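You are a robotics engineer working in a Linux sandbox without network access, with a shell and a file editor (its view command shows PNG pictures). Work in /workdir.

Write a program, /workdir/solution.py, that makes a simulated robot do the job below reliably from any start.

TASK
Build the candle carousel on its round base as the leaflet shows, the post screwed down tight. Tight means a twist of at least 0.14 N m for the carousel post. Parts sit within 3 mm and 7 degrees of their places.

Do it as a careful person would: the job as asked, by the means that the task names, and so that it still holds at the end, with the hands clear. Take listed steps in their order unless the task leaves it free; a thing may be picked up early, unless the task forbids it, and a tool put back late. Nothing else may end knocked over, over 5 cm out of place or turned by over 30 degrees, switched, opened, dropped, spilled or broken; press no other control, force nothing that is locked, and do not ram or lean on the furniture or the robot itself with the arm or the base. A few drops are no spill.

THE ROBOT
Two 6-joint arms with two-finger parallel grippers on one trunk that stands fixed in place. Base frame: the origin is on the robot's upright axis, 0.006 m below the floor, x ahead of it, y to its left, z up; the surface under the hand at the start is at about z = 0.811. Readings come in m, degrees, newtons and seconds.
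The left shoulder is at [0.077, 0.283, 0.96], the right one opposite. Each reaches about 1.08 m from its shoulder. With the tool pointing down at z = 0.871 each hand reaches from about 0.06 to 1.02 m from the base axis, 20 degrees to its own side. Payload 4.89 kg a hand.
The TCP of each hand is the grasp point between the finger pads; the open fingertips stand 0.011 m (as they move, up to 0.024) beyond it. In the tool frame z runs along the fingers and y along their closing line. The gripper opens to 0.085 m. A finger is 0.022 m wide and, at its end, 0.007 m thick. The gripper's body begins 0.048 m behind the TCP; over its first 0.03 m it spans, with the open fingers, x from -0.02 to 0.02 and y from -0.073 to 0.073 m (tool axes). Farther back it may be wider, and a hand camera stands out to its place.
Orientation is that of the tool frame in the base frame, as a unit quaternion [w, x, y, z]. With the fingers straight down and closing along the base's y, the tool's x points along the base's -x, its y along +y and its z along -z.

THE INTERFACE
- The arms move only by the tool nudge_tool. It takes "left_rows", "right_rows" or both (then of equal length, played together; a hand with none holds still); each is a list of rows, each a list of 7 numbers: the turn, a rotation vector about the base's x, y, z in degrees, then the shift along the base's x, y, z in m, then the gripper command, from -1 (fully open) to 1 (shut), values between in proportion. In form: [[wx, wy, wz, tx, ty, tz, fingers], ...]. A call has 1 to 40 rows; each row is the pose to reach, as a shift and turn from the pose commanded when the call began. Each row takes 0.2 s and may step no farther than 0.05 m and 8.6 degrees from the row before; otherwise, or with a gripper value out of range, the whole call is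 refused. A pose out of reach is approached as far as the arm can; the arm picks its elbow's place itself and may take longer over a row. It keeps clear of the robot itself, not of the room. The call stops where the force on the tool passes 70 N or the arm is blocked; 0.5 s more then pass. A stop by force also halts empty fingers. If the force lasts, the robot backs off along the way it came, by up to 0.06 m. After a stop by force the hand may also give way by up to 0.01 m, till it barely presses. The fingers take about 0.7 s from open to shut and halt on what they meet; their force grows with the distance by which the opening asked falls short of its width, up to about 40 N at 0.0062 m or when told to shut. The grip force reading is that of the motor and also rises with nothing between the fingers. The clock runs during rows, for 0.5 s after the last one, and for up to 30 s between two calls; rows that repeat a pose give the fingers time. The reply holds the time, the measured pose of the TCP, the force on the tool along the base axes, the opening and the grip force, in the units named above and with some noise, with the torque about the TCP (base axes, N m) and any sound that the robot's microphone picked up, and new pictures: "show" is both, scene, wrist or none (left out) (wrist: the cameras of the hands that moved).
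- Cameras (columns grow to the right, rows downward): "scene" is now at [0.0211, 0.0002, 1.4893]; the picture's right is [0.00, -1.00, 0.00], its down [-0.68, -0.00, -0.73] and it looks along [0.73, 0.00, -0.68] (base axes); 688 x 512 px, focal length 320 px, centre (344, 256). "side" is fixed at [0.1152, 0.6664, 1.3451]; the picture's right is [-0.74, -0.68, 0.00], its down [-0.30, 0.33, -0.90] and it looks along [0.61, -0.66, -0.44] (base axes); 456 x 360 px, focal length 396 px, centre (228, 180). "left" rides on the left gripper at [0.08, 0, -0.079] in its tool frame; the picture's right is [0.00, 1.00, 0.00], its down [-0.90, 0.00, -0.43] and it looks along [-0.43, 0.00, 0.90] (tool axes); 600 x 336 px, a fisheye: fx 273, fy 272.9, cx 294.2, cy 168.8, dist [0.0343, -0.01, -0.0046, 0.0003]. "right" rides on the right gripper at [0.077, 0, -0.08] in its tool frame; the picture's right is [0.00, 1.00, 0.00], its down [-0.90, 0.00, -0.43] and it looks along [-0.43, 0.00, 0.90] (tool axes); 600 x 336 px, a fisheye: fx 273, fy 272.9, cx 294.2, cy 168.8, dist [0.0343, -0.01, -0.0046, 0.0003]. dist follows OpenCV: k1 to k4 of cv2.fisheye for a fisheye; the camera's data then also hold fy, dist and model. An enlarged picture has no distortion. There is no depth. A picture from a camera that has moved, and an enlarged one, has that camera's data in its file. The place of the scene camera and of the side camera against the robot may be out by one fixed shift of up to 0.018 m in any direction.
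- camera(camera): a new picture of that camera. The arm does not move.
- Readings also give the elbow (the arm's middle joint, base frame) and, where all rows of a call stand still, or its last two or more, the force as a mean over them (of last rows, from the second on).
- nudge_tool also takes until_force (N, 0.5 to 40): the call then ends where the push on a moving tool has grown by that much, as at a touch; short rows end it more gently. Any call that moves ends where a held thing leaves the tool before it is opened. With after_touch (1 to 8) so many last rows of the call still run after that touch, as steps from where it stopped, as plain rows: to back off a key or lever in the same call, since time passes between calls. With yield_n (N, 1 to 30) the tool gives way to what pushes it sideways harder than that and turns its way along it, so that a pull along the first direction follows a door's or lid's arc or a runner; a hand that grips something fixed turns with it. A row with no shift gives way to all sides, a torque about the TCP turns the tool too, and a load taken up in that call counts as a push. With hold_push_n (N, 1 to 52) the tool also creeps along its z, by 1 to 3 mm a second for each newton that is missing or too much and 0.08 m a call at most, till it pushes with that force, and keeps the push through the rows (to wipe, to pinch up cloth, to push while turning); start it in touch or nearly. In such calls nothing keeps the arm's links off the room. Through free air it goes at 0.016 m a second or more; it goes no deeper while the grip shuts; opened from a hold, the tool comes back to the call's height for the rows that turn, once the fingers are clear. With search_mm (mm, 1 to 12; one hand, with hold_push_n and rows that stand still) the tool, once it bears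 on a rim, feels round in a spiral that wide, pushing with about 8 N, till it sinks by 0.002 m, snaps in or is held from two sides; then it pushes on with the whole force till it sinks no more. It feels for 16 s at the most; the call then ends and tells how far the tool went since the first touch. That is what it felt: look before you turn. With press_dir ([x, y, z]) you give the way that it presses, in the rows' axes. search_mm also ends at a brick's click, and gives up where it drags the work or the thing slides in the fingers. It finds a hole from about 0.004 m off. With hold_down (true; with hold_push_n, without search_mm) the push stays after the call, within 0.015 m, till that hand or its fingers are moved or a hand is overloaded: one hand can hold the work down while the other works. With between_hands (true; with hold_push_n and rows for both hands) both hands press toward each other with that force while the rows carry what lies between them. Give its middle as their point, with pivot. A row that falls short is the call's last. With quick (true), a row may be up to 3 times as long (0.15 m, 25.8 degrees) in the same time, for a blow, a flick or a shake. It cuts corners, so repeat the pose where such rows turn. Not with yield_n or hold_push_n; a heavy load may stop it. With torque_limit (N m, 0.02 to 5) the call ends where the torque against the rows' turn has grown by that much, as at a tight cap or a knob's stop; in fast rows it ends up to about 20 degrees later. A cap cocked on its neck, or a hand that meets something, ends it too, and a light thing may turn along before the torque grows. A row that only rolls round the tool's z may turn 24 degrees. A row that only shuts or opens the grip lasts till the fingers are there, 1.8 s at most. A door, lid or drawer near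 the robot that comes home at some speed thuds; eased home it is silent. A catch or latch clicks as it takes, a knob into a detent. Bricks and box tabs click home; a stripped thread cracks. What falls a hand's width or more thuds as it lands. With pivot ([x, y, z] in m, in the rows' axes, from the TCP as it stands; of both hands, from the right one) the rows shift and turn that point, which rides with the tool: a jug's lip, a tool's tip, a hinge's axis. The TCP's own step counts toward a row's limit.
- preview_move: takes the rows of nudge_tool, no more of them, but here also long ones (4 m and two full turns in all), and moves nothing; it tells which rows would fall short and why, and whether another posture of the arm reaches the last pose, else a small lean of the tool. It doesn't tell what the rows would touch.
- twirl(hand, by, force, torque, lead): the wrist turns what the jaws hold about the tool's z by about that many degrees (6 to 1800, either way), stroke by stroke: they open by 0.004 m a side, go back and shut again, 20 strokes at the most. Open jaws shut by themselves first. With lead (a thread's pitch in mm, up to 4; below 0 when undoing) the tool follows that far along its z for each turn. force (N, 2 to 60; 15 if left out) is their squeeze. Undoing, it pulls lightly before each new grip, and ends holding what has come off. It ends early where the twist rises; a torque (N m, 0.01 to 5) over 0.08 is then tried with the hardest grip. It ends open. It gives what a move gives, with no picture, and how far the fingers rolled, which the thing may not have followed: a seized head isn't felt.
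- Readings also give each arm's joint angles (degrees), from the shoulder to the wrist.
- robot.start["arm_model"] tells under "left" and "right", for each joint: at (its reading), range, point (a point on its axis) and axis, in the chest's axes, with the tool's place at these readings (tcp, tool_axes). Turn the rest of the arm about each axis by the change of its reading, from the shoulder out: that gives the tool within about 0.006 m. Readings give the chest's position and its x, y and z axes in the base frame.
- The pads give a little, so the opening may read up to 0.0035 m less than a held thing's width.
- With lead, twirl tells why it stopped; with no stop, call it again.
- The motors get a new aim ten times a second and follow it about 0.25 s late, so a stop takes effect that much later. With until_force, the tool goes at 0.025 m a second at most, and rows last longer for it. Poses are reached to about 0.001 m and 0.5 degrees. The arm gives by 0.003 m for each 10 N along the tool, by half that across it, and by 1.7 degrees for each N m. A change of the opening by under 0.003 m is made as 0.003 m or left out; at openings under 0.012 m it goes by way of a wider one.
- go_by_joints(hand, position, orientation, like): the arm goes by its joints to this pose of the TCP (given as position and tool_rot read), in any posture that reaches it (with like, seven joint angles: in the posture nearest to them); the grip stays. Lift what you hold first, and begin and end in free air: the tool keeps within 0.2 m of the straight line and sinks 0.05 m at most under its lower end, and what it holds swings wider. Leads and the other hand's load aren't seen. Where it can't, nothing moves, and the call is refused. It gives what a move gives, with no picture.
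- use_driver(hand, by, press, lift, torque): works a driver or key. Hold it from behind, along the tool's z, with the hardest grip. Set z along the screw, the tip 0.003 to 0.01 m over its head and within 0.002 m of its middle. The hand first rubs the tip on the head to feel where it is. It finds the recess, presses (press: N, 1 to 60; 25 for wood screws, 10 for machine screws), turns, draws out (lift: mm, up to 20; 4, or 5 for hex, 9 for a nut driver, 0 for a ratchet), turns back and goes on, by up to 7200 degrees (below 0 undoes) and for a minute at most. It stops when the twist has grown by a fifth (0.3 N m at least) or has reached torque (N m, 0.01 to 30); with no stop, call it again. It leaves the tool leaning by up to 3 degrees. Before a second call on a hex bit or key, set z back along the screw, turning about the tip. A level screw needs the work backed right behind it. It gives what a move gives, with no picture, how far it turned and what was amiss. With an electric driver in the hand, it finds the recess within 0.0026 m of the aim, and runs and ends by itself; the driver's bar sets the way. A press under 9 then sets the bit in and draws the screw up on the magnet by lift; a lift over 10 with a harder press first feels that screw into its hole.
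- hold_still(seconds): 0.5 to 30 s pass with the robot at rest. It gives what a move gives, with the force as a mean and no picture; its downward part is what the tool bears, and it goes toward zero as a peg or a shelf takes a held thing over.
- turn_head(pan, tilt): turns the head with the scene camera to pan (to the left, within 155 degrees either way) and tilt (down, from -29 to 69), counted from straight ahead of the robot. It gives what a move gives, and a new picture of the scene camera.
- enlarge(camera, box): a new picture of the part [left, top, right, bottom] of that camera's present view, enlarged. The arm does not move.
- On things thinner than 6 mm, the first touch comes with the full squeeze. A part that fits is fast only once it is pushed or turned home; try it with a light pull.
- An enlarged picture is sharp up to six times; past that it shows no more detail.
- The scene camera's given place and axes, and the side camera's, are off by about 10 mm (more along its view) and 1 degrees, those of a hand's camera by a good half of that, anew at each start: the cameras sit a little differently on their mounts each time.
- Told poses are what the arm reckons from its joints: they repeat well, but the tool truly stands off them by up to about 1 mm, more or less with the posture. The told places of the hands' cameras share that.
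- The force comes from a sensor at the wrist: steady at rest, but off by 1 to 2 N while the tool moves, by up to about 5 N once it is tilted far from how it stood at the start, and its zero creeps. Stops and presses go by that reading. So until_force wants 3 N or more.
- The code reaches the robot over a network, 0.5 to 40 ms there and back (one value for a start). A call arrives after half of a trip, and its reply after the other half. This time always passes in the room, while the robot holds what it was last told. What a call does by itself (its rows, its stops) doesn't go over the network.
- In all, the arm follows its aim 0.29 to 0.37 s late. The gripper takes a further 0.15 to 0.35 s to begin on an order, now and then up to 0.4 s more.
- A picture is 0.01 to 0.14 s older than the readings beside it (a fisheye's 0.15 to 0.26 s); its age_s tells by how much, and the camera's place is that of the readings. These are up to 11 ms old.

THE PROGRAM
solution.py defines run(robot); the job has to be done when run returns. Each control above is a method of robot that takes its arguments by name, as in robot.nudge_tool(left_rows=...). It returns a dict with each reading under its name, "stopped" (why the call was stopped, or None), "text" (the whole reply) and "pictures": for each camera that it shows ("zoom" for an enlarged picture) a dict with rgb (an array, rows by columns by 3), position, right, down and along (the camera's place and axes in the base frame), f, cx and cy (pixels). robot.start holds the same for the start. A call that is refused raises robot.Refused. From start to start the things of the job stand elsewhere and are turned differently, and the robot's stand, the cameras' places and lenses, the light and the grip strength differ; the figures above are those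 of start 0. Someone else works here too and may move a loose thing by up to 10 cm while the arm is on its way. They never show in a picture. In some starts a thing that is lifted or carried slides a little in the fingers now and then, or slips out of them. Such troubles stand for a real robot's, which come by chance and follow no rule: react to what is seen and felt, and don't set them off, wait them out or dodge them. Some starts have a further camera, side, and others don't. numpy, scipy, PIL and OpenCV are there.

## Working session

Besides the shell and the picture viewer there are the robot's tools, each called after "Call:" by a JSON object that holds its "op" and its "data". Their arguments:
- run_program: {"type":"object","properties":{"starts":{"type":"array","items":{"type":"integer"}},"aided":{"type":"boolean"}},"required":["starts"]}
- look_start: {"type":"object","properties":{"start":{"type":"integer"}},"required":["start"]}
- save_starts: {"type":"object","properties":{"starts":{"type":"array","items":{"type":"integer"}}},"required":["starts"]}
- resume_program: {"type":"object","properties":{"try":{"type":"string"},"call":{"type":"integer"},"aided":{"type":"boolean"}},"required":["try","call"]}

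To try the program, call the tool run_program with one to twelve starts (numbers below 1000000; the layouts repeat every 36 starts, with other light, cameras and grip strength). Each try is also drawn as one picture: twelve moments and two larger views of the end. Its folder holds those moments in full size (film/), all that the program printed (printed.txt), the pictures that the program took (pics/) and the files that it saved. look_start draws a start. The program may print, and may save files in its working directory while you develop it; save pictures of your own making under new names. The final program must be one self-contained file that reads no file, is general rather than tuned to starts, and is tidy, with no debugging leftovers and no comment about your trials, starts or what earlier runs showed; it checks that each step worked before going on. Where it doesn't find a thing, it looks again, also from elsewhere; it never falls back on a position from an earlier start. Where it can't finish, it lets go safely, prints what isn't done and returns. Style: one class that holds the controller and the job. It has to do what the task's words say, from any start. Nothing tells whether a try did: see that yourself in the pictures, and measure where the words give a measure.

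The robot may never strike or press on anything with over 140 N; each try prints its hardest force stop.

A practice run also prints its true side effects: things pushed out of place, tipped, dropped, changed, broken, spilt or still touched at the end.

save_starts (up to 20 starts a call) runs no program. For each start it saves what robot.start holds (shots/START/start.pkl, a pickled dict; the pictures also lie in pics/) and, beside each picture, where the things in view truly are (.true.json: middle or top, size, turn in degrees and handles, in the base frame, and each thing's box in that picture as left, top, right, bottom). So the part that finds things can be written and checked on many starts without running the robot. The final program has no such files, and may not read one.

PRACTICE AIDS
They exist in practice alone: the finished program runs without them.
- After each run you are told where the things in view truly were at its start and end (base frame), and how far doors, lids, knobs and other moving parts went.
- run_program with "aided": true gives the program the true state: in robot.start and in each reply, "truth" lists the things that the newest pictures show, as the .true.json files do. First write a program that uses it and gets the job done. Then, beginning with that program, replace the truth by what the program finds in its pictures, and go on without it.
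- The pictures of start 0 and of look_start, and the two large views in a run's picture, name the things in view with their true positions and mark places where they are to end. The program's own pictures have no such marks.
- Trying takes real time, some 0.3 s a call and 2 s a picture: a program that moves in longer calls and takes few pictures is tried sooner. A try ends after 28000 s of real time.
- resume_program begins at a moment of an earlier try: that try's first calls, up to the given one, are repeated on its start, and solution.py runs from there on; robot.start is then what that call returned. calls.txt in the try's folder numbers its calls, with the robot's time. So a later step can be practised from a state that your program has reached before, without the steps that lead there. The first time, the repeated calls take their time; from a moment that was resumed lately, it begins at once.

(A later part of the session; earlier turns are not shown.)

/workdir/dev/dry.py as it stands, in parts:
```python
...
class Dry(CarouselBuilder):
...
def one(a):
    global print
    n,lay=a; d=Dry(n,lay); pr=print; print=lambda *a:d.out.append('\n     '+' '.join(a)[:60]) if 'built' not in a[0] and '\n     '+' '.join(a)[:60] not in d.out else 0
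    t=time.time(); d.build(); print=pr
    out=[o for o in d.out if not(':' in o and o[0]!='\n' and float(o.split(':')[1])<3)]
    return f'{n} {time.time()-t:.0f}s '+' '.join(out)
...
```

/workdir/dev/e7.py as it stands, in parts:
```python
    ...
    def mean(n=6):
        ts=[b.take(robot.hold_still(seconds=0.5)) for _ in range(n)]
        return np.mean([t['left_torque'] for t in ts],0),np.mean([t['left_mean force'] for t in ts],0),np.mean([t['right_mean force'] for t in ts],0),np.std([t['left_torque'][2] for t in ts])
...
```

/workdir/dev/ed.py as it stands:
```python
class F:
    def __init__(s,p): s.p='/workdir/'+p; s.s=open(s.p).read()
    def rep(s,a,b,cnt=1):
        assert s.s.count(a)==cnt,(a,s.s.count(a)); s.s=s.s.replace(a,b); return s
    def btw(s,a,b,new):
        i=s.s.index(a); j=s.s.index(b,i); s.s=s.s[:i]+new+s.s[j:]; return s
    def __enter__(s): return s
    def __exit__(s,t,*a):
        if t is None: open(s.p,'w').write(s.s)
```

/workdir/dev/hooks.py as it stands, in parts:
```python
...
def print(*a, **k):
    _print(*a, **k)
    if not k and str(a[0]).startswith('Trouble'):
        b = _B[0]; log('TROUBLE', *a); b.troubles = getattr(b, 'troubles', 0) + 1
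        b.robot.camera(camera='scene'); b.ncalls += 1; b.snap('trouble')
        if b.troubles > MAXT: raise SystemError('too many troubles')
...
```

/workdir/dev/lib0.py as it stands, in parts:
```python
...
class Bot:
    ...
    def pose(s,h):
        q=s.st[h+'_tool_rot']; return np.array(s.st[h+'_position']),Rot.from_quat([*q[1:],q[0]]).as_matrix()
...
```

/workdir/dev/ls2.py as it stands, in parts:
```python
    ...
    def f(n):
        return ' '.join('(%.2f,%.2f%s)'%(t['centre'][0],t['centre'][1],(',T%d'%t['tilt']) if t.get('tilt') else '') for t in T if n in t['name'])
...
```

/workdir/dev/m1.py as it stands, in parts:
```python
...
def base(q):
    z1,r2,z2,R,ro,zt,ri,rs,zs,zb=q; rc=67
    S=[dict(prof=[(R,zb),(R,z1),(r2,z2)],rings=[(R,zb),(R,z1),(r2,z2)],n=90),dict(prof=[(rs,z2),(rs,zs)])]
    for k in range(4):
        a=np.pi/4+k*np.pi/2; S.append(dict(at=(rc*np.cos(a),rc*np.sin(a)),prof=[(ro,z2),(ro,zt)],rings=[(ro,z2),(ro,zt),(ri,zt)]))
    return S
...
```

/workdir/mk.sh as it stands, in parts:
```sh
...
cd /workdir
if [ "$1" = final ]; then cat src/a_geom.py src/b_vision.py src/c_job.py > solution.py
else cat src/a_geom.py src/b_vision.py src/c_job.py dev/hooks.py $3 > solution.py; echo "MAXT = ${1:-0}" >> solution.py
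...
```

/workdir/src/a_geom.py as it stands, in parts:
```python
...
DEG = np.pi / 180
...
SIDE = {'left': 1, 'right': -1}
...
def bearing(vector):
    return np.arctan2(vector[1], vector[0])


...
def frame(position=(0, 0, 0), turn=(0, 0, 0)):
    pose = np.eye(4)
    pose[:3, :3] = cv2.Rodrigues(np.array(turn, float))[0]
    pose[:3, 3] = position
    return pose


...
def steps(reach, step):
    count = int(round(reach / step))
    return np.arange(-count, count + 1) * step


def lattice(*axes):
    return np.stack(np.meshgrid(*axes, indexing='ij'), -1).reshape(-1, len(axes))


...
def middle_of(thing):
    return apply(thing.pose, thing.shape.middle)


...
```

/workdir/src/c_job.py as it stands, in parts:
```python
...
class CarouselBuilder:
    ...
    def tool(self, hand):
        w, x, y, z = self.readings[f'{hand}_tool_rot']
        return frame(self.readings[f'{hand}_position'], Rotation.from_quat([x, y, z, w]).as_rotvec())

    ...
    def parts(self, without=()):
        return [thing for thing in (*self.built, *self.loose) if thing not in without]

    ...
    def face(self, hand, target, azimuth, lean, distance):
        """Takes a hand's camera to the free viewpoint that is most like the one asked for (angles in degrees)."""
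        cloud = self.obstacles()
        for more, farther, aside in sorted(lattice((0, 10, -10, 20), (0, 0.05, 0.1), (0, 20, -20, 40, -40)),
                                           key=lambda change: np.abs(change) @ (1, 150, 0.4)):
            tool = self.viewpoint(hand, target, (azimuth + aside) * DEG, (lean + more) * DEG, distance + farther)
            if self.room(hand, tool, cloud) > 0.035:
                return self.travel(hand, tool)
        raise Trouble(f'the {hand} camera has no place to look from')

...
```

```bash
cd /workdir && python - <<'E'
exec(open('dev/ed.py').read())
with F('src/c_job.py') as f:
    f.rep("sorted(lattice((0, 10, -10, 20), (0, 0.05, 0.1), (0, 20, -20, 40, -40)),","sorted(lattice(steps(40, 10), (0, 0.05, 0.1), steps(120, 20)),")
E
cat > dev/dry2.py <<'E'
exec(open('/workdir/dev/dry.py').read().split("def one(a)")[0])
for n in range(36):
  line=''
  for dx,dy in ((0,0),(0.03,0.04),(0.03,-0.04)):
    d=Dry(n); base=d.built[0]
    for t in [*d.parts(),*d.furniture]: t.pose=frame((dx,dy,0))@t.pose
    if not dx: line+='%d %s'%(n,base.pose[:2,3])
    for hand in ('right','left'):
        Rs=[];side=SIDE[hand]; txt=[]
        for aside,lean in ((0,0),(65,22),(-60,0),(0,32)):
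            try: d.face(hand,middle_of(base),180-side*aside,lean,0.28)
            except Trouble as t: txt.append(str(t)); continue
            T=d.tool(hand); Rs.append(T[:3,:3]); txt.append('%.0f/%.0f'%(bearing(T[:3,0])/DEG%360,np.arcsin(-T[2,0])/DEG))
        s=np.linalg.svd(np.vstack(Rs-np.mean(Rs,0)))[1].min()
        line+=' %s%.2f'%(hand[0],s)+(' '+' '.join(txt) if s<0.42 or len(Rs)<4 else '')
    line+=' |'+' '.join(d.out)
  print(line,flush=True)
E
python dev/dry2.py
```

```text
0 [0.6  0.04] r0.41 180/-0 245/22 120/-0 180/32 l0.41 180/-0 115/22 240/-0 180/32 | r0.41 180/-0 245/22 120/-0 180/32 l0.41 180/-0 115/22 240/-0 180/32 | r0.41 180/-0 245/22 120/-0 180/32 l0.41 180/-0 115/22 240/-0 180/32 |
1 [0.62 0.04] r0.41 180/-0 245/22 120/-0 180/32 l0.41 180/-0 115/22 240/-0 180/32 | r0.41 180/-0 245/22 120/-0 180/32 l0.41 180/-0 115/22 240/-0 180/32 | r0.41 180/-0 245/22 120/-0 180/32 l0.41 180/-0 115/22 240/-0 180/32 |
2 [0.55 0.29] r0.44 l0.45 | r0.43 l0.45 | r0.41 180/-0 245/22 120/-0 180/32 l0.41 180/-0 115/22 240/-0 180/32 |
3 [0.52 0.04] r0.41 180/-0 245/22 120/-0 180/32 l0.41 180/-0 115/22 240/-0 180/32 | r0.41 180/-0 245/22 120/-0 180/32 l0.41 180/-0 115/22 240/-0 180/32 | r0.41 180/-0 245/22 120/-0 180/32 l0.41 180/-0 115/22 240/-0 180/32 |
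4 [0.59 0.24] r0.41 180/-0 245/22 140/-0 180/32 l0.41 180/-0 115/22 240/-0 180/32 | r0.52 l0.41 180/-0 115/22 240/-0 180/32 | r0.41 180/-0 245/22 120/-0 180/32 l0.41 180/-0 115/22 240/-0 180/32 |
5 [0.6 0.2] r0.41 180/-0 245/22 120/-0 180/32 l0.41 180/-0 115/22 240/-0 180/32 | r0.44 l0.41 180/-0 115/22 240/-0 180/32 | r0.41 180/-0 245/22 120/-0 180/32 l0.41 180/-0 115/22 240/-0 180/32 |
6 [0.67 0.11] r0.41 180/-0 245/22 120/-0 180/32 l0.41 180/-0 115/22 240/-0 180/32 | r0.41 180/-0 245/22 140/-0 180/32 l0.41 180/-0 115/22 240/-0 180/32 | r0.41 180/-0 245/22 120/-0 180/32 l0.41 180/-0 115/22 240/-0 180/32 |
7 [0.66 0.11] r0.41 180/-0 245/22 120/-0 180/32 l0.41 180/-0 115/22 240/-0 180/32 | r0.41 180/-0 245/22 120/-0 180/32 l0.41 180/-0 115/22 240/-0 180/32 | r0.41 180/-0 245/22 120/-0 180/32 l0.41 180/-0 115/22 240/-0 180/32 |
8 [0.64 0.15] r0.41 180/-0 245/22 120/-0 180/32 l0.41 180/-0 115/22 240/-0 180/32 | r0.41 180/-0 245/22 140/-0 180/32 l0.41 180/-0 115/22 240/-0 180/32 | r0.41 180/-0 245/22 120/-0 180/32 l0.41 180/-0 115/22 240/-0 180/32 |
9 [0.53 0.17] r0.41 180/-0 245/22 120/-0 180/32 l0.41 180/-0 115/22 240/-0 180/32 | r0.41 180/-0 245/22 120/-0 180/32 l0.41 180/-0 115/22 240/-0 180/32 | r0.41 180/-0 245/22 120/-0 180/32 l0.41 180/-0 115/22 240/-0 180/32 |
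10 [0.61 0.08] r0.41 180/-0 245/22 120/-0 180/32 l0.41 180/-0 115/22 240/-0 180/32 | r0.41 180/-0 245/22 120/-0 180/32 l0.41 180/-0 115/22 240/-0 180/32 | r0.41 180/-0 245/22 120/-0 180/32 l0.41 180/-0 115/22 240/-0 180/32 |
11 [ 0.6  -0.06] r0.41 180/-0 245/22 120/-0 180/32 l0.41 180/-0 115/22 240/-0 180/32 | r0.41 180/-0 245/22 120/-0 180/32 l0.41 180/-0 115/22 240/-0 180/32 | r0.41 180/-0 245/22 120/-0 180/32 l0.41 180/-0 115/22 240/-0 180/32 |
12 [0.56 0.19] r0.41 180/-0 245/22 120/-0 180/32 l0.41 180/-0 115/22 240/-0 180/32 | r0.41 180/-0 245/22 120/-0 180/32 l0.41 180/-0 115/22 240/-0 180/32 | r0.41 180/-0 245/22 120/-0 180/32 l0.41 180/-0 115/22 240/-0 180/32 |
13 [0.55 0.16] r0.41 180/-0 245/22 120/-0 180/32 l0.41 180/-0 115/22 240/-0 180/32 | r0.41 180/-0 245/22 120/-0 180/32 l0.41 180/-0 115/22 240/-0 180/32 | r0.41 180/-0 245/22 120/-0 180/32 l0.41 180/-0 115/22 240/-0 180/32 |
14 [0.6  0.01] r0.41 180/-0 245/22 120/-0 180/32 l0.41 180/-0 115/22 240/-0 180/32 | r0.41 180/-0 245/22 120/-0 180/32 l0.41 180/-0 115/22 240/-0 180/32 | r0.41 180/-0 245/22 120/-0 180/32 l0.41 180/-0 115/22 240/-0 180/32 |
15 [ 0.61 -0.03] r0.41 180/-0 245/22 120/-0 180/32 l0.41 180/-0 115/22 240/-0 180/32 | r0.41 180/-0 245/22 120/-0 180/32 l0.41 180/-0 115/22 240/-0 180/32 | r0.41 180/-0 245/22 120/-0 180/32 l0.41 180/-0 115/22 240/-0 180/32 |
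16 [0.74 0.12] r0.41 180/-0 245/22 120/-0 180/32 l0.41 180/-0 115/22 240/-0 180/32 | r0.30 180/10 245/22 160/10 180/32 l0.41 180/-0 115/22 240/-0 180/32 | r0.41 180/-0 245/22 120/-0 180/32 l0.41 180/-0 115/22 240/-0 180/32 |
17 [0.55 0.17] r0.41 180/-0 245/22 120/-0 180/32 l0.41 180/-0 115/22 240/-0 180/32 | r0.41 180/-0 245/22 120/-0 180/32 l0.41 180/-0 115/22 240/-0 180/32 | r0.41 180/-0 245/22 120/-0 180/32 l0.41 180/-0 115/22 240/-0 180/32 |
18 [0.55 0.08] r0.41 180/-0 245/22 120/-0 180/32 l0.41 180/-0 115/22 240/-0 180/32 | r0.41 180/-0 245/22 120/-0 180/32 l0.41 180/-0 115/22 240/-0 180/32 | r0.41 180/-0 245/22 120/-0 180/32 l0.41 180/-0 115/22 240/-0 180/32 |
19 [0.58 0.14] r0.41 180/-0 245/22 120/-0 180/32 l0.41 180/-0 115/22 240/-0 180/32 | r0.41 180/-0 245/22 120/-0 180/32 l0.41 180/-0 115/22 240/-0 180/32 | r0.41 180/-0 245/22 120/-0 180/32 l0.41 180/-0 115/22 240/-0 180/32 |
20 [0.57 0.2 ] r0.41 180/-0 245/22 120/-0 180/32 l0.41 180/-0 115/22 240/-0 180/32 | r0.41 180/-0 245/22 120/-0 180/32 l0.41 180/-0 115/22 240/-0 180/32 | r0.41 180/-0 245/22 120/-0 180/32 l0.41 180/-0 115/22 240/-0 180/32 |
21 [0.55 0.11] r0.41 180/-0 245/22 120/-0 180/32 l0.41 180/-0 115/22 240/-0 180/32 | r0.41 180/-0 245/22 120/-0 180/32 l0.41 180/-0 115/22 240/-0 180/32 | r0.41 180/-0 245/22 120/-0 180/32 l0.41 180/-0 115/22 240/-0 180/32 |
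22 [ 0.65 -0.07] r0.41 180/-0 245/22 120/-0 180/32 l0.41 180/-0 115/22 240/-0 180/32 | r0.41 180/-0 245/22 120/-0 180/32 l0.41 180/-0 115/22 240/-0 180/32 | r0.41 180/-0 245/22 120/-0 180/32 l0.41 180/-0 115/22 240/-0 180/32 |
23 [ 0.56 -0.06] r0.41 180/-0 245/22 120/-0 180/32 l0.41 180/-0 115/22 240/-0 180/32 | r0.41 180/-0 245/22 120/-0 180/32 l0.41 180/-0 115/22 240/-0 180/32 | r0.41 180/-0 245/22 120/-0 180/32 l0.41 180/-0 115/22 240/-0 180/32 |
24 [0.5  0.33] r0.44 l0.29 180/-0 115/22 240/-0 180/22 | r0.40 the right hand has no free way 245/22 100/-20 180/32 l0.29 180/-0 115/22 240/-0 180/22 | r0.41 180/-0 245/22 140/-0 180/32 l0.45 |
25 [0.7  0.07] r0.41 180/-0 245/22 120/-0 180/32 l0.41 180/-0 115/22 240/-0 180/32 | r0.41 180/-0 245/22 120/-0 180/32 l0.41 180/-0 115/22 240/-0 180/32 | r0.41 180/-0 245/22 120/-0 180/32 l0.41 180/-0 115/22 240/-0 180/32 |
26 [0.57 0.05] r0.41 180/-0 245/22 120/-0 180/32 l0.41 180/-0 115/22 240/-0 180/32 | r0.41 180/-0 245/22 120/-0 180/32 l0.41 180/-0 115/22 240/-0 180/32 | r0.41 180/-0 245/22 120/-0 180/32 l0.41 180/-0 115/22 240/-0 180/32 |
27 [0.54 0.21] r0.41 180/-0 245/22 120/-0 180/32 l0.41 180/-0 115/22 240/-0 180/32 | r0.41 180/-0 245/22 120/-0 180/32 l0.41 180/-0 115/22 240/-0 180/32 | r0.41 180/-0 245/22 120/-0 180/32 l0.41 180/-0 115/22 240/-0 180/32 |
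28 [0.67 0.04] r0.41 180/-0 245/22 120/-0 180/32 l0.41 180/-0 115/22 240/-0 180/32 | r0.41 180/-0 245/22 120/-0 180/32 l0.41 180/-0 115/22 240/-0 180/32 | r0.41 180/-0 245/22 120/-0 180/32 l0.41 180/-0 115/22 240/-0 180/32 |
29 [ 0.59 -0.04] r0.41 180/-0 245/22 120/-0 180/32 l0.41 180/-0 115/22 240/-0 180/32 | r0.41 180/-0 245/22 120/-0 180/32 l0.41 180/-0 115/22 240/-0 180/32 | r0.41 180/-0 245/22 120/-0 180/32 l0.41 180/-0 115/22 240/-0 180/32 |
30 [0.67 0.16] r0.41 180/-0 245/22 120/-0 180/32 l0.41 180/-0 115/22 240/-0 180/32 | r0.44 l0.41 180/-0 115/22 240/-0 180/32 | r0.41 180/-0 245/22 120/-0 180/32 l0.41 180/-0 115/22 240/-0 180/32 |
31 [0.59 0.13] r0.41 180/-0 245/22 120/-0 180/32 l0.41 180/-0 115/22 240/-0 180/32 | r0.41 180/-0 245/22 120/-0 180/32 l0.41 180/-0 115/22 240/-0 180/32 | r0.41 180/-0 245/22 120/-0 180/32 l0.41 180/-0 115/22 240/-0 180/32 |
32 [0.54 0.25] r0.41 180/-0 245/22 120/-0 180/32 l0.45 | r0.44 l0.45 | r0.41 180/-0 245/22 120/-0 180/32 l0.41 180/-0 115/22 240/-0 180/32 |
33 [0.51 0.14] r0.41 180/-0 245/22 120/-0 180/32 l0.41 180/-0 115/22 240/-0 180/32 | r0.41 180/-0 245/22 120/-0 180/32 l0.41 180/-0 115/22 240/-0 180/32 | r0.41 180/-0 245/22 120/-0 180/32 l0.41 180/-0 115/22 240/-0 180/32 |
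34 [ 0.66 -0.02] r0.41 180/-0 245/22 120/-0 180/32 l0.41 180/-0 115/22 240/-0 180/32 | r0.41 180/-0 245/22 120/-0 180/32 l0.41 180/-0 115/22 240/-0 180/32 | r0.41 180/-0 245/22 120/-0 180/32 l0.41 180/-0 115/22 240/-0 180/32 |
35 [ 0.63 -0.03] r0.41 180/-0 245/22 120/-0 180/32 l0.41 180/-0 115/22 240/-0 180/32 | r0.41 180/-0 245/22 120/-0 180/32 l0.41 180/-0 115/22 240/-0 180/32 | r0.41 180/-0 245/22 120/-0 180/32 l0.41 180/-0 115/22 240/-0 180/32 |
```

```bash
cd /workdir && ls && wc -l src/*.py && cat mk.sh && cat dev/dry.py
```

```text
dev
mk.sh
pics
runs
shots
solution.py
src
start0
  425 src/a_geom.py
  233 src/b_vision.py
  902 src/c_job.py
 1560 total
#!/bin/bash
# mk.sh final | mk.sh MAXT [snapshot] [extra file]
cd /workdir
if [ "$1" = final ]; then cat src/a_geom.py src/b_vision.py src/c_job.py > solution.py
else cat src/a_geom.py src/b_vision.py src/c_job.py dev/hooks.py $3 > solution.py; echo "MAXT = ${1:-0}" >> solution.py
[ -n "$2" ] && echo "RESUME = '/workdir/runs/$2'" >> solution.py; fi
python -c "import solution" && rm -rf __pycache__
"""dry run of the planner with perfect perception"""
import sys,time,pickle
sys.path.insert(0,'/workdir/dev')
exec(''.join(open('/workdir/src/'+f).read() for f in ('a_geom.py','b_vision.py','c_job.py')))
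from ls2 import truth
np.set_printoptions(precision=2,suppress=True,linewidth=200)
NAMES={'carousel base':'base','carousel platform':'platform','toy fir tree':'tree','carousel sleeve':'sleeve','carousel fan wheel':'fan wheel','short red candle':'candle','carousel post':'post'}
class Rob:
    Refused=KeyError
class Dry(CarouselBuilder):
    def __init__(s,n,lay=None):
        r=Rob(); r.start=dict(pickle.load(open(f'/workdir/shots/{n}/start.pkl','rb'))); super().__init__(r); s.T={h:s.parking(h) for h in HANDS}; s.W=dict(s.opening); s.out=[]; s.minroom=1
        T=truth(n); s.table=[t for t in T if 'fan' in t['name']][0]['foot_top_z'][0]; rng=np.random.default_rng(n)
        for t in T:
            if t['name'] in NAMES:
                k=NAMES[t['name']]; b=body(k,frame(t['centre'])@spin(t['yaw']*DEG)@frame(turn=(0,t['tilt']*DEG,0))@rise(-t['size'][2]/2))
                (s.built if k=='base' else s.loose).append(b)
        c=sorted([p.pose[:3,3] for p in s.loose if p.kind=='candle'],key=lambda p:p[1]); yaw=bearing(c[-1]-c[0])-np.pi/2
        rack=frame((*np.mean(c,0)[:2],s.table))@spin(yaw)
        for p in s.loose: s.furniture+=holder_of(p)
        L=[t for t in T if 'leaflet' in t['name']]
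        s.furniture+=[body('leaflet',frame((*L[0]['centre'][:2],s.table))@spin((L[0]['yaw']+90)*DEG)@frame((-.096,0,0)) if L else rack@frame((-.095,-.45,0))),body('record player',rack@frame((-.31,.235,0))),body('phone',rack@frame((-.07,-.86,0)))]
        places = [middle_of(part) * (1, 1, 0) + s.table * UP for part in s.parts()]
        s.plain_spots = np.vstack([np.linspace(places[0], place, 30) for place in places]); s.done=1; s.lay=lay; s.rng=rng
    def tool(s,h): return s.T[h] if hasattr(s,'T') else super().tool(h)
    def width(s,h): return s.W[h]
    def play(s,h,poses,**k):
        for p in poses:
            if posture(h,p) is None: s.out.append('UNREACH'); break
        if poses: s.T[h]=poses[-1]
        s.W[h]=s.opening[h] or s.W[h]*bool(s.load[h])
        if s.load[h]: s.load[h].pose=s.T[h]@s.load[h].in_hand
        s.readings['stopped']=None
        return True
    def clasp(s,h,g): s.opening[h]=0; s.W[h]=g.width
    def call(s,c,**k): return {'stopped':'x'}
    def find_carousel(s,c): return True
    def find_again(s,h,p): return True
    def compare(s,h,o,*a):
        if o=='scene' and s.out[-1]!='SCENE': s.out.append('SCENE')
    def lower(s,h,place,entry): s.move(h,s.over(h,place,0)); return 0
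    def stroke(s,h,g): return np.ones(3)
    def inspect(s): s.park()
    def take_stock(s,w): s.park()
    def travel(s,h,g):
        s.last=1; super().travel(h,g)
        if s.last<0.004: s.out.append('room%.0f'%(s.last*1000))
    def best_route(s,h,g):
        r=super().best_route(h,g); s.last=r[1]; return r
    def set_down(s,h):
        p=s.load[h]; super().set_down(h); p.pose=rise(s.table-skin_of([p])[:,2].min())@p.pose; s.out.append('SETDOWN%s t%.0f'%(p.pose[:2,3]-s.built[0].pose[:2,3],tilt_of(p)/DEG))
    def perform(s,task):
        if s.lay and task.name.startswith('fit '+s.lay):
            k=task.kinds[0]; s.lay=None; p=[p for p in s.loose if p.kind==k][0]; a=middle_of(p); b=middle_of(s.built[0]); tilt,hgt=LYING[k][0]; cloud=s.obstacles([p])
            while 1:
                q=a+(b-a)*s.rng.random()+s.rng.normal(0,.03,3); p.pose=frame((*q[:2],s.table))@spin(s.rng.random()*7)@frame(hgt*MM*UP,(0,tilt*DEG,0))
                if gap_to(p,cloud,.05)>.002 and length((middle_of(p)-b)[:2])>.09: break
        super().perform(task)
    def plan(s,k):
        p=super().plan(k); s.out.append('%s%s%.0f:%.1f'%(k[:2],p.hand[0].upper(),angle_between(-p.grip.pose[:3,2],UP)/DEG,p.cost)); return p
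def one(a):
    global print
    n,lay=a; d=Dry(n,lay); pr=print; print=lambda *a:d.out.append('\n     '+' '.join(a)[:60]) if 'built' not in a[0] and '\n     '+' '.join(a)[:60] not in d.out else 0
    t=time.time(); d.build(); print=pr
    out=[o for o in d.out if not(':' in o and o[0]!='\n' and float(o.split(':')[1])<3)]
    return f'{n} {time.time()-t:.0f}s '+' '.join(out)
if __name__=='__main__':
    import multiprocessing as mp
    lay=sys.argv[1] if sys.argv[1]!='-' else None
    with mp.Pool(2) as P:
        for r in P.imap(one,[(int(n),lay) for n in sys.argv[2:] or range(36)]): print(r,flush=True)
```

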